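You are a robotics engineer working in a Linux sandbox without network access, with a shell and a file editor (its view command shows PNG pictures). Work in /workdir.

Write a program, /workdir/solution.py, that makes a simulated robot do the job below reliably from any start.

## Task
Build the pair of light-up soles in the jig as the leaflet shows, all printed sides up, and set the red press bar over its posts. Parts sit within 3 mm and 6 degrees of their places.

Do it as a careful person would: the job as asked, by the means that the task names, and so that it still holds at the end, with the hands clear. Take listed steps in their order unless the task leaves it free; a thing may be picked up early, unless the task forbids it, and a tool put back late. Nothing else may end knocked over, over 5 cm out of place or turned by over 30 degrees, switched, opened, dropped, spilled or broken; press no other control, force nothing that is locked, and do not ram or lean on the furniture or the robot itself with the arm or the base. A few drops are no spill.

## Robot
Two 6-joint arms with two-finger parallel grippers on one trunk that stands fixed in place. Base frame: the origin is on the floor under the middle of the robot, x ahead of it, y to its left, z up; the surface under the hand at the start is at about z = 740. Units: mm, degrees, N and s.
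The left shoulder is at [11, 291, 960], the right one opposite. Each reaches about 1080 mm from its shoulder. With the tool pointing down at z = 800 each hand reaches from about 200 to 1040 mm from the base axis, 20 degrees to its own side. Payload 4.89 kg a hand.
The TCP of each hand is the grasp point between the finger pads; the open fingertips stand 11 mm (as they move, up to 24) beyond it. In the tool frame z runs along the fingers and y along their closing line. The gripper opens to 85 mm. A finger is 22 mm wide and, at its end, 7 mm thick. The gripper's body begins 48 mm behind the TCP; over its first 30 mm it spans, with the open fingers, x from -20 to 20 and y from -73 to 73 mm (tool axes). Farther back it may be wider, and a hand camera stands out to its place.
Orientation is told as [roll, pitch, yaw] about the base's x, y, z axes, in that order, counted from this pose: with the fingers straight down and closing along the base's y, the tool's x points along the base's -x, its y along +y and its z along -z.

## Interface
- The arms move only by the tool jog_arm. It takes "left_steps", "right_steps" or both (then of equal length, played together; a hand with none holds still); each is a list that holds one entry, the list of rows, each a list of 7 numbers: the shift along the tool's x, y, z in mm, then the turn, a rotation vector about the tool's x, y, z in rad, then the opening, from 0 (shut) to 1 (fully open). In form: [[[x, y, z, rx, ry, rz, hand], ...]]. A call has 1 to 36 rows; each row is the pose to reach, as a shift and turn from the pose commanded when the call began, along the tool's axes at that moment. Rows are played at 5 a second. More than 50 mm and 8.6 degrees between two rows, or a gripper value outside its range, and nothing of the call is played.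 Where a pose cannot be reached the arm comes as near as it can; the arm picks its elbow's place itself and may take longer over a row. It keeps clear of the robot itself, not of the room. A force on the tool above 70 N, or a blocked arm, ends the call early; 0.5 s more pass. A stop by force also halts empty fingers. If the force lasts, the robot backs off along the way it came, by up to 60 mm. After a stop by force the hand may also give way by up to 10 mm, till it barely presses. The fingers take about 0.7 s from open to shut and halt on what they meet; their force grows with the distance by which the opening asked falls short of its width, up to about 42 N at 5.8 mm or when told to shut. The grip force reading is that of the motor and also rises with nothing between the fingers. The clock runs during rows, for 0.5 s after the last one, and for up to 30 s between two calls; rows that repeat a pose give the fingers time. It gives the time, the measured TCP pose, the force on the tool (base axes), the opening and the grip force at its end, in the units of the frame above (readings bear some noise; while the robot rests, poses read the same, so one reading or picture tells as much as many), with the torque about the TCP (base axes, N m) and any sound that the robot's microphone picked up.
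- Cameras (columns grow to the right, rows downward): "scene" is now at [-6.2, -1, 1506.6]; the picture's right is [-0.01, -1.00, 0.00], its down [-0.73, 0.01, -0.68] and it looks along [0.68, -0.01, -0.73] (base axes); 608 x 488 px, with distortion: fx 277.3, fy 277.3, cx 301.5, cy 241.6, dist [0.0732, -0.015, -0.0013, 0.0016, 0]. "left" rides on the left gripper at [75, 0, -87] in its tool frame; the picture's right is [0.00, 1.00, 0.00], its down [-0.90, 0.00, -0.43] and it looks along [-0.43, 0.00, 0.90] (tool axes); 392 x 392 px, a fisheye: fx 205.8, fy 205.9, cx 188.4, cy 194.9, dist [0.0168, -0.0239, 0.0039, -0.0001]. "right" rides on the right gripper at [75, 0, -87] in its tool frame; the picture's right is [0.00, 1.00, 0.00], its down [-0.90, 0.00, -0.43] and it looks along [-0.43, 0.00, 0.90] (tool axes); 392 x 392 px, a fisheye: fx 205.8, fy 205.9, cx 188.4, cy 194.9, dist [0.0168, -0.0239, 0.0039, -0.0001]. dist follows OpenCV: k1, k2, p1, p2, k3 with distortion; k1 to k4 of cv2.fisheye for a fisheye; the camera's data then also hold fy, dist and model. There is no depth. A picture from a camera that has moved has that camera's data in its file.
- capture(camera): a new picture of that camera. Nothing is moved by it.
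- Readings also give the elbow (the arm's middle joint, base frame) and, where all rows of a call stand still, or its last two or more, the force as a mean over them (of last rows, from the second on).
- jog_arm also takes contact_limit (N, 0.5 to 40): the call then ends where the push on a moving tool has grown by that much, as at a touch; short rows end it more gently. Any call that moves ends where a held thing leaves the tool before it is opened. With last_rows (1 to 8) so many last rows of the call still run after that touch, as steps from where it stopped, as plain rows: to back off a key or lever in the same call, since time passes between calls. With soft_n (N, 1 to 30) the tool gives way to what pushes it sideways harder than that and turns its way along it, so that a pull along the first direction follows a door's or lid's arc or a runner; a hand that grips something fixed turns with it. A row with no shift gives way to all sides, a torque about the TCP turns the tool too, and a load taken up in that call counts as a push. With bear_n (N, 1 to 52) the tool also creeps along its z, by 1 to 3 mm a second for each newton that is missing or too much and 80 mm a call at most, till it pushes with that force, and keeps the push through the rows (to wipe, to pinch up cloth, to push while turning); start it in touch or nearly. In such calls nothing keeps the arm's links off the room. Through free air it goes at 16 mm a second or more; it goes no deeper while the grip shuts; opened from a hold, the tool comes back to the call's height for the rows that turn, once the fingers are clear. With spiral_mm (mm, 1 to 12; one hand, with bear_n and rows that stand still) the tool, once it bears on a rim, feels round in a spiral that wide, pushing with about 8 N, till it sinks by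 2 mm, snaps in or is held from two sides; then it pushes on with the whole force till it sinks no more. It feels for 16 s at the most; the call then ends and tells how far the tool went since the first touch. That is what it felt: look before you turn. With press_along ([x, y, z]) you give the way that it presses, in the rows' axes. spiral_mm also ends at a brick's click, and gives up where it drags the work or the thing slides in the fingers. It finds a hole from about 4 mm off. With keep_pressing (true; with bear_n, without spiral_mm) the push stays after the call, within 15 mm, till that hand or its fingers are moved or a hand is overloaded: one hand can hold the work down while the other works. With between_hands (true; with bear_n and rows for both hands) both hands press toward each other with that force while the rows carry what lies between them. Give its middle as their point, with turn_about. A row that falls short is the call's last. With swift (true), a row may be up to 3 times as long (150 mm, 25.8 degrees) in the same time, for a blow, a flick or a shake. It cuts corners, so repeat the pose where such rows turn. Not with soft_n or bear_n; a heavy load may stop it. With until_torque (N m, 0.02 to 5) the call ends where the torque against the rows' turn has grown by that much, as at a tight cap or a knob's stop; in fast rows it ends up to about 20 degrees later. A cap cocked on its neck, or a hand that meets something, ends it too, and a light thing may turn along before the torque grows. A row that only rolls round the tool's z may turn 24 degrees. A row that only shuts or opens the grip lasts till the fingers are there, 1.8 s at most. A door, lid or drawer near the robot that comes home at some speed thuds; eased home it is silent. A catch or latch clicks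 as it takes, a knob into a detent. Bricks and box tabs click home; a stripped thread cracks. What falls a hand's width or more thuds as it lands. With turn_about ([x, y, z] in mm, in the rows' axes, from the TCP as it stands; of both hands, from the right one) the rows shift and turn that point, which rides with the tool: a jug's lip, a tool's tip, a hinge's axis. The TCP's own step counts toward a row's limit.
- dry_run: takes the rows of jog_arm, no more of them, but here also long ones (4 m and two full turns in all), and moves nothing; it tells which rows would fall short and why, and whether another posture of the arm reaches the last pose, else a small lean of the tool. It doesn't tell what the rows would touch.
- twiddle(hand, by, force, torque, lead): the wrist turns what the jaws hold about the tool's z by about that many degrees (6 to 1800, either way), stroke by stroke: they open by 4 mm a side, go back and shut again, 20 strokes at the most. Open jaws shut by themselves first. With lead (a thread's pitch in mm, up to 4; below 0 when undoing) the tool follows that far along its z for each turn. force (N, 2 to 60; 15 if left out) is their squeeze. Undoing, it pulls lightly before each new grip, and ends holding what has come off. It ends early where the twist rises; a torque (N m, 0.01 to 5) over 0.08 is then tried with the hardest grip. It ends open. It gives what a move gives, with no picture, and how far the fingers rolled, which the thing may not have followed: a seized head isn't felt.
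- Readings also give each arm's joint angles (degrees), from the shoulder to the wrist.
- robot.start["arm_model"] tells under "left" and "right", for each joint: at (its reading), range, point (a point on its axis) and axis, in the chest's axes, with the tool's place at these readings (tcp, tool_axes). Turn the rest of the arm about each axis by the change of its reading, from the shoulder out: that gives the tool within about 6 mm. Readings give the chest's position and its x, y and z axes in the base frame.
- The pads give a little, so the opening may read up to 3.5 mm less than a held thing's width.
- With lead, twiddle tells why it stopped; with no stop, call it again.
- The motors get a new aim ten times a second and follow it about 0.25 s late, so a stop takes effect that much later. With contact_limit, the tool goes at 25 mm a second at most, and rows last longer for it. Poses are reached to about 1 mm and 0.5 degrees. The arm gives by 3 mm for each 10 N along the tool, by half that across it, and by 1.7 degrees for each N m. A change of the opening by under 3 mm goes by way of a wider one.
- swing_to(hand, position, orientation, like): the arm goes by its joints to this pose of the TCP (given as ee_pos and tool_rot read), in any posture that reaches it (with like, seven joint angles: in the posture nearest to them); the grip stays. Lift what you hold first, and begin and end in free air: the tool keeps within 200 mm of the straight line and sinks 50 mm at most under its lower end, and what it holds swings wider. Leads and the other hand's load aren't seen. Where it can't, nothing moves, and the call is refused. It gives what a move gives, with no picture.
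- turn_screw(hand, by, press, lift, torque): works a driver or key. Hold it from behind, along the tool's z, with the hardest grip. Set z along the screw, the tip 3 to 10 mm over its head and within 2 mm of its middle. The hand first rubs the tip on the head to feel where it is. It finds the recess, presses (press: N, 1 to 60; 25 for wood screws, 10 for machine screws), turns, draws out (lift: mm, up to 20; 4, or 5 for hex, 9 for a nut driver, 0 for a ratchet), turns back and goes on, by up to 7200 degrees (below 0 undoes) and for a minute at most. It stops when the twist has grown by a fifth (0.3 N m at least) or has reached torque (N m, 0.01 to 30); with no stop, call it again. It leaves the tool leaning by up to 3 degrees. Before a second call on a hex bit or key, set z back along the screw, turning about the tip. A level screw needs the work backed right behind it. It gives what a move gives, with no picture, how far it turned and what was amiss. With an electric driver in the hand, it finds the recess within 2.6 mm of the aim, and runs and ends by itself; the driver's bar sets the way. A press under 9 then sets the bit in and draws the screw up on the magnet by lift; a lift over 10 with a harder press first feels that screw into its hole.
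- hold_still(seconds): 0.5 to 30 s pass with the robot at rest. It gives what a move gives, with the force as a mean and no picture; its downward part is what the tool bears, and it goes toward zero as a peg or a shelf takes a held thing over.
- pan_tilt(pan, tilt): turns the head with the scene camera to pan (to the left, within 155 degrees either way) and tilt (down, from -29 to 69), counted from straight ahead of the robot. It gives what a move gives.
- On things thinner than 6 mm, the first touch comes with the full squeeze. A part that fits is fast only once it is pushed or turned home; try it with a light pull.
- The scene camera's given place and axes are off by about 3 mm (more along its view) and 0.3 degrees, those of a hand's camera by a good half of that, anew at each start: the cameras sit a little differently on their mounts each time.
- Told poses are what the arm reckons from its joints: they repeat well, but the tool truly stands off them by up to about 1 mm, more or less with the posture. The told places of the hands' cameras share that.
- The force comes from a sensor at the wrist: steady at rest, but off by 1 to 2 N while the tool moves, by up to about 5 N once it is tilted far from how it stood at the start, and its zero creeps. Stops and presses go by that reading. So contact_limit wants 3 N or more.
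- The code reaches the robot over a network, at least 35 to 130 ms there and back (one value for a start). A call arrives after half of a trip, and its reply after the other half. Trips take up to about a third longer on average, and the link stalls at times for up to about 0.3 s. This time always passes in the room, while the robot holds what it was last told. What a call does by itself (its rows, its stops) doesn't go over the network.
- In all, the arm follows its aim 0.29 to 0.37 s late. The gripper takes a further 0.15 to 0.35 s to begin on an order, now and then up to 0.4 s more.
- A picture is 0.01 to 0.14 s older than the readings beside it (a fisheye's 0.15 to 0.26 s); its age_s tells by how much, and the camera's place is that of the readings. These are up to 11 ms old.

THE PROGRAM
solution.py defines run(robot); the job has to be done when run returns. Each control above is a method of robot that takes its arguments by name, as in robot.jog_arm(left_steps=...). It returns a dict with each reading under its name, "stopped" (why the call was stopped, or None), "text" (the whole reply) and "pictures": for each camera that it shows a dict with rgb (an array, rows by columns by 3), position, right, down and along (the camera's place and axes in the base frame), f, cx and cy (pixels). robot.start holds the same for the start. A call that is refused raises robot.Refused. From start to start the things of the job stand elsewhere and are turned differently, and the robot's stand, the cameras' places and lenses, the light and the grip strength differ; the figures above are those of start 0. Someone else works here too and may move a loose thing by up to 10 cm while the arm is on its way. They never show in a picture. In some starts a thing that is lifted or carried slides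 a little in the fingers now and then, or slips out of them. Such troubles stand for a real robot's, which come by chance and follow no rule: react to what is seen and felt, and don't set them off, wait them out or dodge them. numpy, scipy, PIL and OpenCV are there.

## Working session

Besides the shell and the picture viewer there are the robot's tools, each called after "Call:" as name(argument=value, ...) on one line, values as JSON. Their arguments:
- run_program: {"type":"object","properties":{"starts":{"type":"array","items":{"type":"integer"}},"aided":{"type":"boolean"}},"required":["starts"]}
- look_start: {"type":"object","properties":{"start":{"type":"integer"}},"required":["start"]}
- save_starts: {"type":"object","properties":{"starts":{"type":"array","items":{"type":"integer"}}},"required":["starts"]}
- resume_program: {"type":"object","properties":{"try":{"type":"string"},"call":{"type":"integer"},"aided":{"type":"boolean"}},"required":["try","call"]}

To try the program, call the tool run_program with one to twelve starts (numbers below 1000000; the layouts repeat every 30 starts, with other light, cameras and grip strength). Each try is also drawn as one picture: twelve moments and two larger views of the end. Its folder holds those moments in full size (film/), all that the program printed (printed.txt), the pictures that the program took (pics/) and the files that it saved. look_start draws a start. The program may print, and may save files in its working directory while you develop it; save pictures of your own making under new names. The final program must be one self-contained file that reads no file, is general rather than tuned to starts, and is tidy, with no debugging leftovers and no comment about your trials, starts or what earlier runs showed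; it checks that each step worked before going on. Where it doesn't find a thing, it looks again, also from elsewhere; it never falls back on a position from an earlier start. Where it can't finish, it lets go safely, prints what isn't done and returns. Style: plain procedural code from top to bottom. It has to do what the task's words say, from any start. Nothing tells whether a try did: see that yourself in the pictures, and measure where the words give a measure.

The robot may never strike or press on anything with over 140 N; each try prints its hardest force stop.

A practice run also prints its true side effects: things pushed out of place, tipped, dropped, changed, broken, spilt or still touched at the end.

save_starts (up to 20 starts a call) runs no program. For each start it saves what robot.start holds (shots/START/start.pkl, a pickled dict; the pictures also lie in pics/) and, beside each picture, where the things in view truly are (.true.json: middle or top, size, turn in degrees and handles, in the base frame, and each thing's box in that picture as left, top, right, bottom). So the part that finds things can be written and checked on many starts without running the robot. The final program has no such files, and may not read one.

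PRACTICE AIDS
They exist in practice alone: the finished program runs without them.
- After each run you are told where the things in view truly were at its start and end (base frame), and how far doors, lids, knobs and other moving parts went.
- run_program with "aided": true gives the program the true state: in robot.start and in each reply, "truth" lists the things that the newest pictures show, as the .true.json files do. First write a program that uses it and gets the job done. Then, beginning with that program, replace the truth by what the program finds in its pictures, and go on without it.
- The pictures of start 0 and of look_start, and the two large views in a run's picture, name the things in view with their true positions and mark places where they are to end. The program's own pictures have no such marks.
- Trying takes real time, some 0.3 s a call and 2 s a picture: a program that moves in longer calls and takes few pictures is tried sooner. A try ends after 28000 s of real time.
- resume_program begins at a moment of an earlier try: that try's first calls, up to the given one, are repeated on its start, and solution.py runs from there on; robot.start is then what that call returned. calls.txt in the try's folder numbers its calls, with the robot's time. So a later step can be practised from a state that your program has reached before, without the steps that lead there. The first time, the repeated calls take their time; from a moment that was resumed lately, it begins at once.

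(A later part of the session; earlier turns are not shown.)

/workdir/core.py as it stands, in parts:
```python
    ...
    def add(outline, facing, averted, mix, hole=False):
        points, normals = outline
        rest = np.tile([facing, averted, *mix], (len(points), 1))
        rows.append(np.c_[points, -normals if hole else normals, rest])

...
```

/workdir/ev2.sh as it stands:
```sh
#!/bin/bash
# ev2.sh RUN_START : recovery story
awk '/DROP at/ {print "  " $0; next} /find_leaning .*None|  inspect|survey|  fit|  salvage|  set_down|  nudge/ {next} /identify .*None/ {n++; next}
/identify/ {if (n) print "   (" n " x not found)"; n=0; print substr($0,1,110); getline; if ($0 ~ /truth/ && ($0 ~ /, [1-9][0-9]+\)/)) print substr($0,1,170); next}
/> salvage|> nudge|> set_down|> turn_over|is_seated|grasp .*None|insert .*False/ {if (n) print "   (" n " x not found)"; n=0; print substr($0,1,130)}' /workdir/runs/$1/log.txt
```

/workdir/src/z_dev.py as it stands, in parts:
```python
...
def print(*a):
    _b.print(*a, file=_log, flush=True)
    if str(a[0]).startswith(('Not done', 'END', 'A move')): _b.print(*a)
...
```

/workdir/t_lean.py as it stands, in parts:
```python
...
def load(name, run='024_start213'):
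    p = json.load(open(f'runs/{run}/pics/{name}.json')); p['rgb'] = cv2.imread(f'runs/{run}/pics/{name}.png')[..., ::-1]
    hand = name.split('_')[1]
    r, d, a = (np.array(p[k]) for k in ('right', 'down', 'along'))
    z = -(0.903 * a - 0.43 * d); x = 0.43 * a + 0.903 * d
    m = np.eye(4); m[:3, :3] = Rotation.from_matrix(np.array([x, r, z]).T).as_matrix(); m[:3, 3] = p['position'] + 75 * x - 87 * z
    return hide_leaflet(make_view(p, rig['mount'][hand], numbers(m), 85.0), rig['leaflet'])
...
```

```bash
cd /workdir && for s in 133 134 135 136; do echo "== $s"; awk '/> salvage/ {p=1} p && !/  fit/ {print substr($0,1,200)} /   salvage/ {p=0}' runs/027_start$s/log.txt | head -$([ $s = 133 ] && echo 34 || echo 9); done; echo; for s in 130 131 132 137; do echo "== $s"; awk '/> salvage/ {p=1} p && !/  fit/ {print substr($0,1,150)} /   salvage/ {p=0}' runs/027_start$s/log.txt | grep -v "touch ok\|  salvage"; done
```

```text
== 133
[83s c47] > salvage [ outsole (540.46 241.23 754.82 -40.71 0 0) 69.35] {}
      move left touch ok (513.5 263.9 766.9 -40.7 0.2 -0.1) want (513.92 264.06 766.85 -40.71 0 0) F [0.1, 0.4, -0.2] T [-0.06, 0.02, 0.0] gap 82.4  
      move left  ok (513.5 263.8 775.3 -40.8 0 -0.2) want  F [-0.8, -1.2, 1.2] T [-0.13, -0.02, -0.09] gap 46.8  
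      left the tool [513.7, 263.8, 788.8] [429.7, -559.9, 1020.1] 16.8 85.2
      move left  STOP (513.8 263.8 788.8 -40.7 0 -0.1) want (513.92 264.06 789.72 -40.71 0 0) F [-1.4, 0.5, 7.3] T [-0.06, 0.08, -0.03] gap 16.8  
[101s c54] > set_down [ left outsole left (540.46 241.23 740 -40.71 0 0) (0 0 -36.03 0 0 0) 16.80 0.00] {}
      move left touch STOP (540.8 241.2 791.3 -40.7 0.1 -0.1) want (540.46 241.23 750 -40.71 0 0) F [0.3, 0.0, 0.6] T [-0.01, 0.0, -0.01] gap 16.8  
      move left  ok (540.7 241.2 791.3 -40.7 0.1 -0.1) want  F [-0.2, 0.0, 0.4] T [0.02, -0.03, -0.01] gap 33.2  
[110s c60]   set_down  -> (540.46 241.23 740 -40.71 0 0) 
[110s c60]   salvage  -> (540.46 241.23 740 -40.71 0 0) 
[231s c138] > salvage [ midsole (604.96 238.09 763.76 -1.23 0 0) 54.40] {}
      move left touch ok (605.1 238.4 784.2 -1.1 0.2 0) want (604.96 238.09 783.91 -1.23 0 0) F [-0.1, 0.4, 0.7] T [-0.06, -0.03, -0.02] gap 67.2  
      left the tool [604.4, 237.9, 790.3] [429.7, -559.9, 1020.1] 6.8 85.2
      move left  STOP (604.5 237.8 790.5 -1.1 -0.2 -0.1) want  F [0.2, -0.7, 0.5] T [-0.07, 0.05, -0.02] gap 6.8  
[247s c145] > set_down [ left midsole left (604.96 238.09 740 -1.23 0 0) (0 0 -38.83 0 0 0) 6.80 0.00] {}
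      move left touch STOP (605.4 238.1 795.2 -1.1 -0.1 0) want (604.96 238.09 750 -1.23 0 0) F [-0.1, 0.1, 0.5] T [-0.02, 0.01, -0.03] gap 6.8  
      move left  ok (605.3 238.1 795.2 -1.1 -0.1 0) want  F [0.1, -0.1, 0.2] T [0.02, 0.02, -0.03] gap 22.4  
[255s c151]   set_down  -> (604.96 238.09 740 -1.23 0 0) 
[255s c151]   salvage  -> (604.96 238.09 740 -1.23 0 0) 
[302s c178] > salvage [ midsole (604.91 66.02 762.6 0.1 0 0) 56.85] {}
      move left touch ok (605.1 66.2 783.7 -0 0.1 -0.2) want (604.91 66.02 783.27 0.1 0 0) F [0.1, 0.0, 0.2] T [-0.01, 0.02, -0.01] gap 70.4  
      move left  ok (606.4 69.2 797.9 0.2 -0.6 1.3) want  F [0.1, 10.5, 18.4] T [0.75, -0.01, 0.06] gap 31.2  
[317s c184] > set_down [ left midsole left (604.91 66.02 740 0.1 0 0) (0 0 -38.02 0 0 0) 6.80 0.00] {}
      move left touch STOP (605 65.7 810.1 0.2 0.2 -0.1) want (604.91 66.02 750 0.1 0 0) F [0.8, 0.1, 0.9] T [0.0, 0.06, 0.0] gap 6.8  
      move left  ok (605 65.7 810.1 0.2 0.2 -0.1) want  F [0.3, 0.4, 0.2] T [-0.06, 0.04, -0.01] gap 22.8  
[323s c188]   set_down  -> (604.91 66.02 740 0.1 0 0) 
[323s c188]   salvage  -> (604.91 66.02 740 0.1 0 0) 
[350s c202] > salvage [ midsole (597.76 252.7 758.37 12.27 0 0) 33.75] {}
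      move left touch ok (597.4 252.3 789 12.5 -0.1 0.1) want (597.76 252.7 788.54 12.27 0 0) F [0.4, 0.0, 0.2] T [-0.01, 0.08, -0.02] gap 47.2  
      move left  ok (598.1 252.8 793.4 12.5 -0.1 0.1) want  F [0.2, -0.1, -0.4] T [0.02, 0.04, -0.03] gap 6.8  
[366s c208] > set_down [ left midsole left (597.76 252.7 740 12.27 0 0) (0 0 -38.83 0 0 0) 6.80 0.00] {}
      move left touch STOP (596.8 252.2 793.3 12.5 -0.1 0.1) want (597.76 252.7 750 12.27 0 0) F [0.1, 0.0, 1.6] T [-0.04, 0.05, -0.01] gap 6.8  
      move left  ok (598.1 252.5 793.3 12.5 -0.1 0.1) want  F [0.3, 0.1, 0.0] T [-0.02, 0.04, -0.02] gap 22.8  
[373s c212]   set_down  -> (597.76 252.7 740 12.27 0 0) 
== 134
[367s c180] > salvage [ midsole (659.87 11.26 764.12 3.62 0 0) 52.98] {}
      move left touch ok (659.7 11 784.4 3.5 -0.2 0) want (659.87 11.26 784.28 3.62 0 0) F [0.0, -0.2, 0.6] T [0.06, 0.01, 0.01] gap 66.4  
      move left  ok (660.5 15.8 795.4 4.2 -0.7 1) want  F [-2.6, 11.9, 11.8] T [0.5, -0.33, 0.24] gap 7.3  
[383s c186] > set_down [ left midsole left (659.87 11.26 740 3.62 0 0) (0 0 -38.84 0 0 0) 7.30 0.00] {}
      move left touch STOP (810.1 599.9 775.6 0.1 0.2 0) want (810 600 750 0.04 0 0) F [-0.4, -0.2, 1.3] T [0.04, -0.06, 0.0] gap 7.3  
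      move left  ok (810.1 599.8 775.6 0.1 0.2 0) want  F [0.0, -0.3, 0.7] T [0.07, 0.0, 0.0] gap 23.1  
[394s c190]   set_down  -> (810 600 740 0.04 0 0) 
[394s c190]   salvage  -> (810 600 740 0.04 0 0) 
[497s c252] > salvage [ midsole (676.37 4.87 756.98 30.52 0 0) 52.86] {}
== 135
[96s c49] > salvage [ outsole (673.32 -66.13 749.28 50.63 0 0) 44.90] {}
      move right touch STOP (673 -65.6 778.2 50.6 -0.1 0.2) want (673.32 -66.13 768.6 50.63 0 0) F [-1.0, 0.0, 0.8] T [-0.02, -0.13, -0.01] gap 58.3  
      move right  ok (672.9 -65.7 784.3 50.6 -0.1 0.1) want  F [-0.3, 0.5, -0.3] T [-0.06, -0.07, 0.0] gap 0.0  
      move right  ok (672.9 -65.7 784.3 50.6 -0.1 0.1) want  F [-0.5, 0.7, -0.1] T [-0.1, -0.09, 0.0] gap 58.3  
[123s c58]   salvage  -> None 
[168s c84] > salvage [ outsole (671.66 -60.83 751.83 48.68 0 0) 45.26] {}
      move right touch STOP (672 -60.8 778.6 -131.3 -0.1 0) want (671.66 -60.83 771.07 -131.32 0 0) F [-0.2, -0.5, 0.3] T [0.09, -0.04, 0.0] gap 58.3  
      move right  ok (671.9 -60.8 784.6 -131.3 -0.1 0.1) want  F [-0.5, 0.5, -1.7] T [-0.08, -0.09, -0.02] gap 0.0  
      move right  ok (671.9 -60.8 784.6 -131.3 -0.1 0.1) want  F [-0.4, 0.5, -1.4] T [-0.07, -0.08, -0.02] gap 58.9  
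== 136
[563s c318] > salvage [ insole (604.17 69.52 743.34 -8.93 0 0) 35.75] {}
      move left touch ok (569.9 74.7 787.8 -8.9 0 -0.1) want (569.59 74.95 788.15 -8.93 0 0) F [-0.2, -1.1, 0.0] T [0.16, -0.04, 0.01] gap 49.3  
      move left  ok (569 70.9 795 -9.1 -0.1 -1.3) want  F [-1.5, -12.1, 0.2] T [-0.53, 0.05, -0.03] gap 4.9  
[576s c324] > set_down [ left insole left (604.17 69.52 740 -8.93 0 0) (0 0 -38.76 0 0 0) 4.30 0.00] {}
      move left touch STOP (829.6 520 807.5 -0.2 -0.1 -0.1) want (830 520 750 0.01 0 0) F [-0.6, -0.5, 0.0] T [0.06, -0.1, 0.01] gap 4.3  
      move left  ok (829.6 520 807.6 -0.2 -0.1 -0.1) want  F [-0.5, -0.5, -0.3] T [0.08, -0.09, 0.01] gap 20.0  
[585s c328]   set_down  -> (830 520 740 0.01 0 0) 
[585s c328]   salvage  -> (830 520 740 0.01 0 0) 
[604s c342] > salvage [ insole (663.76 147.79 761.49 3.1 0 0) 61.52] {}

== 130
== 131
[303s c161] > salvage [ outsole (607.68 15.64 743.4 -6.15 0 0) 50.05] {}
      move left  ok (572.7 19.5 790.9 -6.3 0.1 0.1) want  F [0.4, 0.1, -0.2] T [-0.06, 0.07, -0.01] gap 18.1  
[318s c167] > set_down [ left outsole left (607.68 15.64 740 -6.15 0 0) (0 0 -38.75 0 0 0) 18.10 52.00] {}
      move left touch STOP (608.1 15.4 807.5 -6 -0.2 -51.8) want (607.68 15.64 750 -6.15 0 -52) F [-2.0, -0.2, 3.8] T [0.39, -0.19, 0.22] gap 18.1  
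      move left  ok (607.5 14.7 810.9 -6.1 -0.2 -51.9) want  F [-2.8, -2.3, 6.0] T [0.38, -0.17, 0.15] gap 24.4  
[331s c174]   set_down  -> (607.68 15.64 740 -6.15 0 0) 
[682s c377] > salvage [ insole (663.78 203.72 745.48 -1.7 0 0) 58.17] {}
[682s c377] > nudge [ insole (663.78 203.72 745.48 -1.7 0 0)] {}
[682s c377]   nudge  -> None 
== 132
[85s c47] > salvage [ outsole (691.53 157.03 754.49 -45.54 0 0) 62.79] {}
      left the tool [666.8, 181.7, 776.9] [429.6, -560.0, 1019.8] 18.9 85.2
      move left  STOP (666.9 181.9 776.9 -45.4 -0.3 -0.1) want  F [-0.5, 0.0, 2.1] T [-0.08, -0.01, -0.03] gap 18.9  
[102s c54] > set_down [ left outsole left (691.53 157.03 740 -45.54 0 0) (0 0 -38.73 0 0 0) 18.30 52.00] {}
      move left touch STOP (490.5 -40.2 767.2 -0.1 -0.1 -52.2) want (490 -40 750 0.02 0 -52) F [1.5, 0.6, 1.4] T [-0.04, 0.14, -0.16] gap 18.3  
      move left  ok (490.5 -40.2 769.8 -0.1 -0.1 -52.2) want  F [0.8, 0.7, 0.5] T [-0.06, 0.08, -0.14] gap 25.7  
[122s c63]   set_down  -> (490 -40 740 0.02 0 0) 
== 137
[262s c136] > salvage [ midsole (578.05 334.27 744.35 -8.88 0 0) 45.24] {}
      move left  ok (543.5 339.2 792 -8.9 0 0) want  F [0.3, 0.2, -0.4] T [-0.02, 0.03, 0.02] gap 0.0  
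      move left  ok (543.5 339.2 792 -8.9 0 0) want  F [0.2, 0.2, -0.8] T [-0.03, 0.02, 0.0] gap 58.1  
```

```bash
cd /workdir && cat > t_lean5.py <<'EOF'
import pickle, numpy as np
np.set_printoptions(precision=0, suppress=True, linewidth=200)
R = pickle.load(open('lean.pkl', 'rb'))
A = [o for r in R for o in r[5] if np.abs(o['pose'][4:]).max() > 12 and o['q'] > 0.45]
def show(o): print(o['d'], o['n'], o['kind'][:4], 'rk', o['rank'], o['turn'], *(f"{k}={o[k]:.2f}" for k in ('score', 'q', 'sight', 'col')), f"low={o['low']:.0f} err={o['err']:.0f}", o['pose'][3:], o['post'])
T = [o for o in A if o['err'] < 8]; F = [o for o in A if o['err'] >= 8]
print(len(T), len(F))
seen = set()
for o in sorted(T, key=lambda o: -o['q']):
    if (o['d'], o['n']) not in seen: seen.add((o['d'], o['n'])); show(o)
print('FALSE with pitch<25')
seen = set()
for o in sorted(F, key=lambda o: -o['q']):
    if abs(o['pose'][4]) < 25 and o['col'] > 0.3 and (o['d'], o['n']) not in seen: seen.add((o['d'], o['n'])); show(o)
EOF
python3 t_lean5.py
```

```text
119 803
136 73 inso rk 1 180 score=0.66 q=0.96 sight=1.00 col=1.00 low=-1 err=1 [-9. -4. 61.] [14. 37. -2.]
137 35 mids rk 0 0 score=0.46 q=0.95 sight=0.78 col=0.78 low=1 err=1 [ -9.  -3. -52.] [ -3. -39.   3.]
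132 54 inso rk 5 0 score=0.62 q=0.95 sight=0.90 col=0.95 low=13 err=1 [ 0. 18.  6.] [-57.   5.   0.]
131 89 inso rk 2 180 score=0.53 q=0.90 sight=0.83 col=0.81 low=-0 err=1 [ 2. -0. 13.] [-6. 55. 39.]
132 26 outs rk 5 0 score=0.31 q=0.90 sight=0.49 col=0.50 low=13 err=2 [ -4.  20. -19.] [-42.   4.  -1.]
135 40 mids rk 1 0 score=0.50 q=0.89 sight=0.78 col=0.80 low=18 err=2 [-0.  3. 39.] [-33.  27.  -2.]
132 27 outs rk 0 0 score=0.48 q=0.89 sight=0.70 col=0.70 low=13 err=1 [ -4.  19. -19.] [-41.   5.  -1.]
132 11 outs rk 0 0 score=0.70 q=0.88 sight=1.00 col=0.73 low=7 err=2 [-46.  -7. -48.] [  1. -30.  -2.]
137 26 outs rk 0 0 score=0.60 q=0.86 sight=1.00 col=1.00 low=1 err=2 [-142.   20.    8.] [-73.  13.   1.]
135 21 outs rk 0 0 score=0.63 q=0.84 sight=0.88 col=0.97 low=-0 err=1 [  5.  -4. -53.] [ 12. -38.  -1.]
132 28 outs rk 0 0 score=0.57 q=0.84 sight=0.85 col=0.88 low=13 err=1 [ -4.  19. -19.] [-41.   4.  -1.]
133 37 mids rk 0 0 score=0.64 q=0.84 sight=1.00 col=1.00 low=17 err=1 [  0.   2. -36.] [-36. -32.  -0.]
133 30 mids rk 0 0 score=0.61 q=0.83 sight=0.80 col=0.82 low=17 err=1 [-1.  3. 40.] [-37.  26.  -2.]
134 45 mids rk 0 0 score=0.72 q=0.83 sight=1.00 col=1.00 low=17 err=1 [  4.   3. -42.] [-42. -24.  -2.]
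133 11 outs rk 1 0 score=0.38 q=0.82 sight=0.43 col=0.51 low=11 err=1 [-41.  -4.  38.] [ 9. 38.  1.]
133 43 mids rk 1 0 score=0.32 q=0.70 sight=0.78 col=0.46 low=14 err=1 [12. -3. 65.] [-25.  21.  -4.]
136 79 inso rk 2 0 score=0.38 q=0.69 sight=0.68 col=0.68 low=14 err=8 [  3.  -7. -23.] [-44. -64.   7.]
133 42 mids rk 0 0 score=0.37 q=0.67 sight=1.00 col=0.58 low=12 err=1 [10. -5. 67.] [-24.  22.  -2.]
133 39 mids rk 3 0 score=0.36 q=0.64 sight=0.92 col=0.52 low=13 err=1 [11. -4. 67.] [-25.  21.  -2.]
131 56 outs rk 2 0 score=0.41 q=0.63 sight=0.87 col=0.85 low=-1 err=2 [-6. -4. 63.] [10. 31. -2.]
136 123 inso rk 2 0 score=0.60 q=0.58 sight=1.00 col=1.00 low=4 err=7 [  1.  -1. -24.] [-47. -68.  14.]
136 155 inso rk 3 0 score=0.41 q=0.58 sight=0.72 col=0.72 low=12 err=6 [  3.  -8. -20.] [-42. -64.  13.]
133 41 mids rk 3 0 score=0.22 q=0.58 sight=0.48 col=0.20 low=11 err=4 [10. -5. 67.] [-25.  22.   2.]
136 132 inso rk 0 0 score=0.81 q=0.57 sight=0.99 col=1.00 low=-2 err=7 [ -1.   2. -33.] [-46. -68.   1.]
136 115 inso rk 5 0 score=0.26 q=0.56 sight=0.68 col=0.68 low=16 err=5 [  2.  -4. -19.] [-44. -64.  12.]
136 130 inso rk 4 0 score=0.54 q=0.55 sight=1.00 col=1.00 low=-8 err=5 [-1.  1. 59.] [-45.  -2.  72.]
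131 97 inso rk 0 0 score=0.80 q=0.55 sight=1.00 col=1.00 low=3 err=6 [-2. -1. 31.] [-46.  69.   5.]
136 120 inso rk 2 0 score=0.64 q=0.53 sight=1.00 col=1.00 low=16 err=3 [-0.  3. 14.] [-48. -50.  43.]
136 158 inso rk 2 0 score=0.64 q=0.53 sight=1.00 col=1.00 low=16 err=3 [-0.  3. 14.] [-47. -51.  43.]
136 137 inso rk 3 0 score=0.62 q=0.53 sight=1.00 col=1.00 low=17 err=3 [-0.  3. 14.] [-47. -51.  42.]
136 151 inso rk 2 0 score=0.63 q=0.52 sight=1.00 col=1.00 low=17 err=2 [-0.  2. 14.] [-47. -51.  43.]
136 118 inso rk 0 180 score=0.85 q=0.52 sight=1.00 col=1.00 low=17 err=2 [-0.  2. 13.] [-47. -52.  43.]
136 142 inso rk 3 0 score=0.63 q=0.52 sight=1.00 col=1.00 low=17 err=3 [-1.  3. 14.] [-47. -51.  42.]
136 126 inso rk 3 0 score=0.53 q=0.52 sight=0.96 col=1.00 low=1 err=6 [ -2. -17. -11.] [-27. -66.  30.]
136 156 inso rk 1 0 score=0.65 q=0.51 sight=1.00 col=1.00 low=17 err=3 [-1.  2. 14.] [-47. -50.  43.]
136 144 inso rk 0 180 score=0.87 q=0.51 sight=1.00 col=1.00 low=16 err=2 [-0.  2. 14.] [-47. -51.  44.]
136 127 inso rk 1 0 score=0.62 q=0.50 sight=1.00 col=1.00 low=13 err=3 [ 0.  4. 16.] [-50. -50.  43.]
136 143 inso rk 2 0 score=0.60 q=0.49 sight=1.00 col=1.00 low=12 err=4 [ 0.  5. 15.] [-52. -50.  42.]
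136 145 inso rk 1 0 score=0.61 q=0.49 sight=1.00 col=1.00 low=13 err=3 [ 0.  5. 15.] [-51. -50.  42.]
136 138 inso rk 2 0 score=0.60 q=0.49 sight=1.00 col=1.00 low=13 err=3 [ 0.  5. 15.] [-51. -50.  43.]
136 157 inso rk 1 0 score=0.61 q=0.47 sight=1.00 col=1.00 low=12 err=3 [ 0.  5. 15.] [-51. -50.  43.]
136 152 inso rk 1 0 score=0.61 q=0.47 sight=1.00 col=1.00 low=6 err=7 [-2. 10. 22.] [-54. -47.  42.]
136 159 inso rk 1 0 score=0.61 q=0.46 sight=1.00 col=1.00 low=12 err=3 [ 0.  5. 16.] [-51. -50.  43.]
136 119 inso rk 2 0 score=0.60 q=0.46 sight=1.00 col=1.00 low=12 err=4 [ 0.  5. 15.] [-52. -50.  42.]
133 56 mids rk 0 0 score=0.29 q=0.46 sight=1.00 col=0.94 low=12 err=4 [  7.  -8. -25.] [-41. -64.   6.]
136 131 inso rk 2 0 score=0.58 q=0.45 sight=1.00 col=1.00 low=11 err=4 [ 0.  7. 13.] [-53. -52.  40.]
FALSE with pitch<25
136 91 inso rk 0 180 score=0.65 q=0.70 sight=0.68 col=0.68 low=14 err=9 [  3.  -8. -25.] [-44. -64.   5.]
136 103 inso rk 0 180 score=0.65 q=0.69 sight=0.68 col=0.68 low=14 err=10 [  3.  -8. -25.] [-44. -63.   3.]
136 79 inso rk 0 180 score=0.65 q=0.69 sight=0.68 col=0.68 low=14 err=8 [  3.  -8. -24.] [-44. -64.   6.]
136 115 inso rk 0 180 score=0.65 q=0.69 sight=0.68 col=0.68 low=14 err=9 [  3.  -8. -24.] [-44. -64.   5.]
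136 109 inso rk 2 0 score=0.38 q=0.68 sight=0.68 col=0.68 low=14 err=8 [  3.  -7. -24.] [-44. -64.   6.]
135 61 mids rk 3 180 score=0.14 q=0.68 sight=0.49 col=0.36 low=-8 err=145 [ 85. -14. -56.] [ 53. -31. -14.]
136 97 inso rk 2 0 score=0.38 q=0.67 sight=0.68 col=0.68 low=15 err=8 [  3.  -7. -24.] [-45. -64.   6.]
136 85 inso rk 0 180 score=0.65 q=0.67 sight=0.67 col=0.67 low=15 err=10 [  3.  -8. -25.] [-44. -63.   3.]
136 141 inso rk 0 180 score=0.67 q=0.62 sight=0.71 col=0.70 low=13 err=10 [  3.  -9. -24.] [-42. -64.   6.]
136 150 inso rk 0 180 score=0.67 q=0.62 sight=0.70 col=0.70 low=13 err=10 [  3.  -9. -24.] [-42. -64.   6.]
136 155 inso rk 0 180 score=0.68 q=0.61 sight=0.72 col=0.71 low=13 err=10 [  3. -10. -25.] [-42. -64.   5.]
136 136 inso rk 0 180 score=0.68 q=0.60 sight=0.72 col=0.72 low=12 err=9 [  3.  -9. -24.] [-42. -64.   6.]
133 72 mids rk 1 0 score=0.29 q=0.59 sight=1.00 col=0.83 low=-0 err=11 [  6. -12.   3.] [-39. -49.  52.]
136 118 inso rk 3 0 score=0.62 q=0.58 sight=1.00 col=1.00 low=17 err=10 [-2.  9. 14.] [-49. -56.  32.]
133 104 mids rk 1 0 score=0.27 q=0.57 sight=1.00 col=0.84 low=-6 err=16 [  6. -13.  -3.] [-39. -54.  53.]
136 45 mids rk 4 0 score=0.11 q=0.56 sight=1.00 col=0.35 low=-18 err=236 [-168.  -20. -103.] [ 40. -12. -30.]
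136 130 inso rk 5 0 score=0.53 q=0.55 sight=1.00 col=1.00 low=-9 err=14 [ -7. -14.   3.] [-24. -68.  57.]
134 88 mids rk 4 0 score=0.22 q=0.53 sight=0.81 col=0.35 low=7 err=64 [-162.   24.  -53.] [ 30. -22.  -0.]
133 56 mids rk 3 0 score=0.17 q=0.53 sight=0.68 col=0.37 low=3 err=63 [-140.   -8. -119.] [ 62. -30.  20.]
135 127 mids rk 5 180 score=0.12 q=0.52 sight=0.75 col=0.33 low=-39 err=143 [-186.   18.   59.] [-24.  23.  59.]
133 43 mids rk 4 0 score=0.23 q=0.51 sight=0.78 col=0.36 low=12 err=9 [  4. -13.  72.] [-25.  18.  -7.]
132 54 inso rk 0 180 score=0.67 q=0.51 sight=0.75 col=0.74 low=28 err=40 [-180.   19.  -33.] [22. -5. -1.]
134 70 mids rk 5 0 score=0.16 q=0.51 sight=1.00 col=0.37 low=-25 err=32 [-166.   17.  -60.] [ 27. -63.  -5.]
135 40 mids rk 3 0 score=0.39 q=0.51 sight=0.70 col=0.66 low=14 err=22 [166.  21. -29.] [ 19. -27.   3.]
134 73 mids rk 5 180 score=0.20 q=0.50 sight=0.67 col=0.42 low=-24 err=70 [19. 22.  1.] [-7. 11. 52.]
136 73 inso rk 4 0 score=0.61 q=0.50 sight=1.00 col=1.00 low=2 err=19 [ 1. -0. 15.] [-57. -51.  63.]
134 138 mids rk 5 180 score=0.19 q=0.50 sight=0.66 col=0.43 low=-23 err=74 [17. 19. -0.] [-5.  8. 56.]
133 55 mids rk 0 0 score=0.28 q=0.49 sight=1.00 col=0.89 low=-15 err=10 [ 13. -20. -27.] [-33. -66.  27.]
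134 170 mids rk 5 180 score=0.19 q=0.49 sight=0.68 col=0.40 low=-31 err=83 [16. 17.  6.] [-3.  9. 66.]
133 58 mids rk 0 0 score=0.25 q=0.49 sight=0.85 col=0.56 low=-5 err=58 [-174.  -23.   15.] [ 77. -36.   8.]
133 48 mids rk 0 0 score=0.28 q=0.49 sight=1.00 col=0.88 low=-15 err=10 [ 13. -19. -27.] [-33. -66.  27.]
137 19 outs rk 4 0 score=0.19 q=0.49 sight=0.23 col=0.35 low=-10 err=20 [ 54. -24. -11.] [ 66. -14.   2.]
133 37 mids rk 4 0 score=0.23 q=0.49 sight=0.77 col=0.35 low=10 err=8 [  4. -13.  72.] [-25.  18.  -6.]
134 115 mids rk 3 180 score=0.22 q=0.48 sight=0.88 col=0.57 low=-17 err=50 [11. 16.  8.] [-47.  23.  36.]
135 128 mids rk 3 180 score=0.23 q=0.48 sight=1.00 col=0.44 low=-30 err=68 [165. -17.   5.] [63. 12. 46.]
134 96 mids rk 3 180 score=0.21 q=0.48 sight=0.86 col=0.52 low=-9 err=48 [ 8. 10. 21.] [-43.  29.  31.]
133 77 mids rk 1 0 score=0.28 q=0.48 sight=1.00 col=0.89 low=-16 err=10 [ 13. -20. -28.] [-32. -67.  25.]
134 80 mids rk 5 180 score=0.19 q=0.48 sight=0.65 col=0.40 low=-19 err=66 [24. 24. -6.] [-3.  9. 47.]
133 42 mids rk 3 0 score=0.33 q=0.48 sight=1.00 col=0.52 low=-8 err=16 [  4. -13.  62.] [-24.  31.  18.]
134 136 mids rk 3 180 score=0.23 q=0.48 sight=0.91 col=0.55 low=-20 err=57 [ 8. 12. 14.] [-48.  21.  45.]
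135 82 mids rk 3 0 score=0.22 q=0.47 sight=1.00 col=0.33 low=2 err=149 [-167.   16.  -53.] [ 23. -33.  -2.]
134 132 mids rk 5 180 score=0.20 q=0.47 sight=0.64 col=0.40 low=-12 err=66 [24. 23. -7.] [ 2. 12. 43.]
134 64 mids rk 1 0 score=0.26 q=0.47 sight=0.92 col=0.43 low=15 err=45 [171.  14. -47.] [ 59. -29.   3.]
134 148 mids rk 0 0 score=0.29 q=0.47 sight=0.87 col=0.47 low=13 err=39 [179.  -4. -42.] [ 52. -29.   1.]
134 160 mids rk 5 180 score=0.19 q=0.47 sight=0.67 col=0.42 low=-21 err=66 [22. 25.  0.] [-7. 14. 46.]
134 134 mids rk 2 0 score=0.23 q=0.47 sight=1.00 col=0.42 low=-6 err=35 [-168.   15.  -53.] [ 36. -49.  -6.]
134 90 mids rk 3 180 score=0.22 q=0.46 sight=0.91 col=0.53 low=-16 err=55 [12. 15.  7.] [-48.  18.  40.]
133 50 mids rk 4 0 score=0.22 q=0.46 sight=0.95 col=0.44 low=-5 err=37 [-20.  23.  10.] [-40. -35.  22.]
136 126 inso rk 2 180 score=0.56 q=0.46 sight=0.62 col=0.62 low=28 err=54 [-190.   16.  -62.] [ 8. 31. 41.]
134 60 mids rk 5 180 score=0.19 q=0.46 sight=0.66 col=0.42 low=-23 err=71 [19. 21. -1.] [-7.  9. 53.]
134 82 mids rk 3 0 score=0.24 q=0.46 sight=1.00 col=0.42 low=-4 err=35 [-169.   14.  -52.] [ 36. -48.  -6.]
135 60 mids rk 3 180 score=0.23 q=0.45 sight=1.00 col=0.38 low=-10 err=52 [165. -13.  -9.] [47. 12. 41.]
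134 123 mids rk 5 180 score=0.20 q=0.45 sight=0.65 col=0.38 low=-9 err=71 [ 17.  12. -11.] [ 6.  3. 52.]
134 156 mids rk 5 180 score=0.19 q=0.45 sight=0.66 col=0.42 low=-26 err=77 [17. 19.  1.] [-4.  7. 59.]
134 91 mids rk 1 0 score=0.25 q=0.45 sight=0.96 col=0.49 low=6 err=40 [177.  -2. -49.] [ 35. -33.   3.]
135 67 mids rk 2 0 score=0.23 q=0.45 sight=1.00 col=0.49 low=-7 err=49 [171. -15.   1.] [43. 18. 34.]
```

```bash
cd /workdir && cat >> t_lean5.py <<'EOF'
print('---- filter')
ok = lambda o: o['q'] > 0.58 and (np.abs(o['post']) < (85, 48, 6)).all() and abs(o['pose'][4]) < 25 and o['col'] > 0.45 and o['rank'] < 4
for o in F:
    if ok(o): show(o)
print('true kept', len({(o['d'], o['n']) for o in T if ok(o)}), 'without turn 180', len({(o['d'], o['n']) for o in T if ok(o) and o['turn'] == 0}))
print('---- views with a leaning part, missed')
for d, n, kind, eye, tl, out in R:
    if tl and not any(ok(o) and o['err'] < 8 for o in out): print(d, n, kind, eye, [(t[1], t[2], t[3]) for t in tl])
EOF
python3 t_lean5.py | sed -n '/---- filter/,$p' | cut -c1-150 | awk '!/^133 ([5-9][0-9]|1[0-9][0-9]) /' | head -50; ./ev2.sh 027_start136 | sed -n '/^\[486s/,$p' | cut -c1-140 | head -40
```

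```text
---- filter
true kept 16 without turn 180 15
---- views with a leaning part, missed
131 11 outsole [666. 149. 931.] [([609.0, 15.0, 774.0], 2.0, 64)]
131 12 outsole [621. 194. 931.] [([609.0, 15.0, 774.0], 2.0, 64)]
131 17 outsole [665. 151. 931.] [([609.0, 15.0, 774.0], 2.0, 64)]
131 18 outsole [620. 196. 931.] [([609.0, 15.0, 774.0], 2.0, 64)]
131 25 outsole [664. 206. 931.] [([609.0, 14.0, 774.0], 2.0, 63)]
131 26 outsole [619. 250. 931.] [([609.0, 14.0, 774.0], 2.0, 63)]
131 30 outsole [664. 206. 931.] [([609.0, 14.0, 774.0], 2.0, 63)]
131 31 outsole [619. 251. 931.] [([609.0, 14.0, 774.0], 2.0, 63)]
131 32 tread [ 586. -289.  931.] [([609.0, 14.0, 774.0], 2.0, 63)]
131 33 tread [ 540. -335.  931.] [([609.0, 14.0, 774.0], 2.0, 63)]
131 34 tread [574. 596. 931.] [([609.0, 14.0, 774.0], 2.0, 63)]
131 35 tread [529. 642. 931.] [([609.0, 14.0, 774.0], 2.0, 63)]
131 36 tread [ 646. -283.  931.] [([609.0, 14.0, 774.0], 2.0, 63)]
131 37 tread [ 601. -329.  932.] [([609.0, 14.0, 774.0], 2.0, 63)]
131 38 outsole [606. 101. 932.] [([609.0, 14.0, 774.0], 2.0, 63)]
131 39 outsole [561.  56. 931.] [([609.0, 14.0, 774.0], 2.0, 63)]
131 40 outsole [710.  59. 932.] [([609.0, 14.0, 774.0], 2.0, 63)]
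131 41 outsole [666.  13. 932.] [([609.0, 14.0, 774.0], 2.0, 63)]
131 42 tread [628. 617. 931.] [([609.0, 14.0, 774.0], 2.0, 63)]
131 43 tread [583. 662. 931.] [([609.0, 14.0, 774.0], 2.0, 63)]
131 44 tread [517. 584. 931.] [([609.0, 14.0, 774.0], 2.0, 63)]
131 45 tread [472. 629. 931.] [([609.0, 14.0, 774.0], 2.0, 63)]
131 46 tread [ 529. -302.  932.] [([609.0, 14.0, 774.0], 2.0, 63)]
131 47 tread [ 483. -347.  931.] [([609.0, 14.0, 774.0], 2.0, 63)]
131 48 outsole [665. 151. 931.] [([609.0, 14.0, 774.0], 2.0, 63)]
131 49 outsole [620. 196. 931.] [([609.0, 14.0, 774.0], 2.0, 63)]
131 50 outsole [685. 251. 931.] [([609.0, 14.0, 774.0], 2.0, 63)]
131 51 outsole [640. 296. 931.] [([609.0, 14.0, 774.0], 2.0, 63)]
131 52 outsole [685.  50. 931.] [([609.0, 14.0, 774.0], 2.0, 63)]
131 53 outsole [640.  96. 931.] [([609.0, 14.0, 774.0], 2.0, 63)]
131 54 outsole [620. 301. 931.] [([609.0, 14.0, 774.0], 2.0, 63)]
131 55 outsole [575. 346. 931.] [([609.0, 14.0, 774.0], 2.0, 63)]
132 21 outsole [718. 250. 933.] [([712.0, 358.0, 794.0], 3.0, 27)]
132 22 outsole [674. 295. 933.] [([712.0, 358.0, 794.0], 3.0, 27)]
132 24 outsole [713. 196. 933.] [([712.0, 358.0, 794.0], 3.0, 27)]
132 25 outsole [668. 242. 933.] [([712.0, 358.0, 794.0], 3.0, 27)]
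132 26 outsole [794. 326. 933.] [([712.0, 358.0, 794.0], 3.0, 27)]
133 31 midsole [602. 238. 935.] [([598.0, 253.0, 782.0], 21.0, 67)]
133 32 midsole [557. 283. 935.] [([598.0, 253.0, 782.0], 21.0, 67)]
133 38 midsole [602.  66. 935.] [([598.0, 253.0, 782.0], 21.0, 67)]
133 41 midsole [616. 101. 935.] [([598.0, 253.0, 782.0], 21.0, 67)]
133 44 midsole [595. 252. 935.] [([598.0, 252.0, 783.0], 102.0, 90)]
133 45 midsole [550. 298. 935.] [([598.0, 252.0, 783.0], 102.0, 90)]
133 47 midsole [615. 101. 934.] [([598.0, 252.0, 783.0], 102.0, 90)]
133 48 midsole [570. 146. 934.] [([598.0, 252.0, 783.0], 102.0, 90)]
133 49 midsole [611. 150. 935.] [([598.0, 252.0, 783.0], 102.0, 90)]
135 19 outsole [762.  99. 935.] [([706.0, 242.0, 772.0], 0.0, 53)]
[486s c270]   is_seated [right insole left] -> False 
   (2 x not found)
[501s c278]   identify [insole] -> [right (604.33 592.32 756.13 -22.67 -0.06 -0)] 
        truth [('left inso', [604.0, 69.0, 767.0], -2.0, 61), ('right ins', [605.0, 592.0, 758.0], -23.0, 0)]
        DROP at row 9 of 12
[514s c285]   insert  -> False 
[520s c290]   is_seated [left insole right] -> False 
[522s c292]   identify [insole] -> [right (650.09 334.18 753.85 -19.8 -4.94 -14.66)] 
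        truth [('left inso', [604.0, 69.0, 767.0], -2.0, 61), ('right ins', [651.0, 335.0, 754.0], -22.0, 15)]
[525s c294]   identify [insole] -> [right (650.24 335.04 752.36 -20.19 -5.69 -14.75)] 
        truth [('left inso', [604.0, 69.0, 767.0], -2.0, 61), ('right ins', [651.0, 335.0, 754.0], -22.0, 15)]
[559s c316]   is_seated [left insole right] -> True 
[563s c318]   identify [insole] -> [left (604.55 71.44 765.44 -8.93 -3.96 60.68)] 
        truth [('left inso', [604.0, 69.0, 767.0], -2.0, 61), ('right ins', [665.0, 147.0, 766.0], 0.0, 0)]
[563s c318] > salvage [ insole (604.17 69.52 743.34 -8.93 0 0) 35.75] {}
[576s c324] > set_down [ left insole left (604.17 69.52 740 -8.93 0 0) (0 0 -38.76 0 0 0) 4.30 0.00] {}
   (4 x not found)
[604s c342]   identify [insole] -> [left (664.06 146.92 771.48 3.1 -7.14 -23.19)] 
        truth [('left inso', [864.0, 519.0, 770.0], 90.0, 90), ('right ins', [665.0, 147.0, 766.0], 0.0, 0)]
[604s c342] > salvage [ insole (663.76 147.79 761.49 3.1 0 0) 61.52] {}
[604s c342] > nudge [ insole (663.76 147.79 761.49 3.1 0 0)] {}
   (4 x not found)
[625s c354]   identify [insole] -> [left (663.93 146.97 773.68 3.05 -7.68 -25.01)] 
        truth [('left inso', [864.0, 519.0, 770.0], 90.0, 90), ('right ins', [665.0, 147.0, 766.0], 0.0, 0)]
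[625s c354] > salvage [ insole (663.61 147.91 762.96 3.05 0 0) 60.81] {}
[625s c354] > nudge [ insole (663.61 147.91 762.96 3.05 0 0)] {}
   (4 x not found)
[646s c366]   identify [insole] -> [left (664.12 147.09 772.97 3 -7.84 -24.67)] 
        truth [('left inso', [864.0, 519.0, 770.0], 90.0, 90), ('right ins', [665.0, 147.0, 766.0], 0.0, 0)]
[646s c366] > salvage [ insole (663.79 148.01 762.39 3 0 0) 60.95] {}
[646s c366] > nudge [ insole (663.79 148.01 762.39 3 0 0)] {}
   (4 x not found)
[667s c378]   identify [insole] -> [left (664.19 147.26 771.86 3.03 -6.93 -23.6)] 
        truth [('left inso', [864.0, 519.0, 770.0], 90.0, 90), ('right ins', [665.0, 147.0, 766.0], 0.0, 0)]
[667s c378] > salvage [ insole (663.89 148.15 761.71 3.03 0 0) 61.37] {}
[667s c378] > nudge [ insole (663.89 148.15 761.71 3.03 0 0)] {}
   (4 x not found)
[688s c390]   identify [insole] -> [left (664.1 146.9 773.56 3.13 -7.99 -25.4)] 
        truth [('left inso', [864.0, 519.0, 770.0], 90.0, 90), ('right ins', [665.0, 147.0, 766.0], 0.0, 0)]
[688s c390] > salvage [ insole (663.76 147.84 762.69 3.13 0 0) 60.65] {}
```

```bash
cd /workdir && ls && cat build.sh && md5sum final_v1.py solution.py && wc -l src/*.py
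```

```text
X.pkl
after.sh
after2.sh
build.sh
camlib.py
core.py
ed.py
ev.sh
ev2.sh
final_v1.py
judge.py
lean.pkl
lg.sh
lib0.py
modelfit.py
mont.py
ov.py
per.py
pics
pm.py
runs
shots
show.py
solution.py
src
src_bak016
src_bak018
src_bak020
src_bak022
src_bak024
start0
stats.py
t_adj.py
t_arch.py
t_arch2.py
t_arch3.py
t_arch4.py
t_blot.py
t_blot2.py
t_close.py
t_col.py
t_dims.py
t_disc.py
t_held.py
t_id.py
t_jigarch.py
t_jigarch2.py
t_jigarch3.py
t_lean.py
t_lean2.py
t_lean3.py
t_lean4.py
t_lean5.py
t_mask.py
t_plan.py
t_plan2.py
t_print.py
t_scene.py
t_seatcol.py
t_where.py
truth.py
v
why.sh
zstat.py
#!/bin/bash
# build.sh dev|final [mode]
cd /workdir
cat src/a_shapes.py src/b_sight.py src/c_arms.py src/d_find.py src/e_work.py > core.py
if [ "$1" = dev ]; then (cat core.py; echo "EXTRA_LOG = (); MODE = '$2'"; cat src/z_dev.py) > solution.py; else cp core.py solution.py; fi
python3 -c "import ast,sys; ast.parse(open('/workdir/solution.py').read())" && echo built
21be061d095887de3d874633823cae3e  final_v1.py
e5a4c01f2603939d6e500ac40697fdb6  solution.py
  213 src/a_shapes.py
  262 src/b_sight.py
  198 src/c_arms.py
  257 src/d_find.py
  682 src/e_work.py
   37 src/x_aim.py
   27 src/x_ins.py
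  126 src/z_dev.py
 1802 total
```

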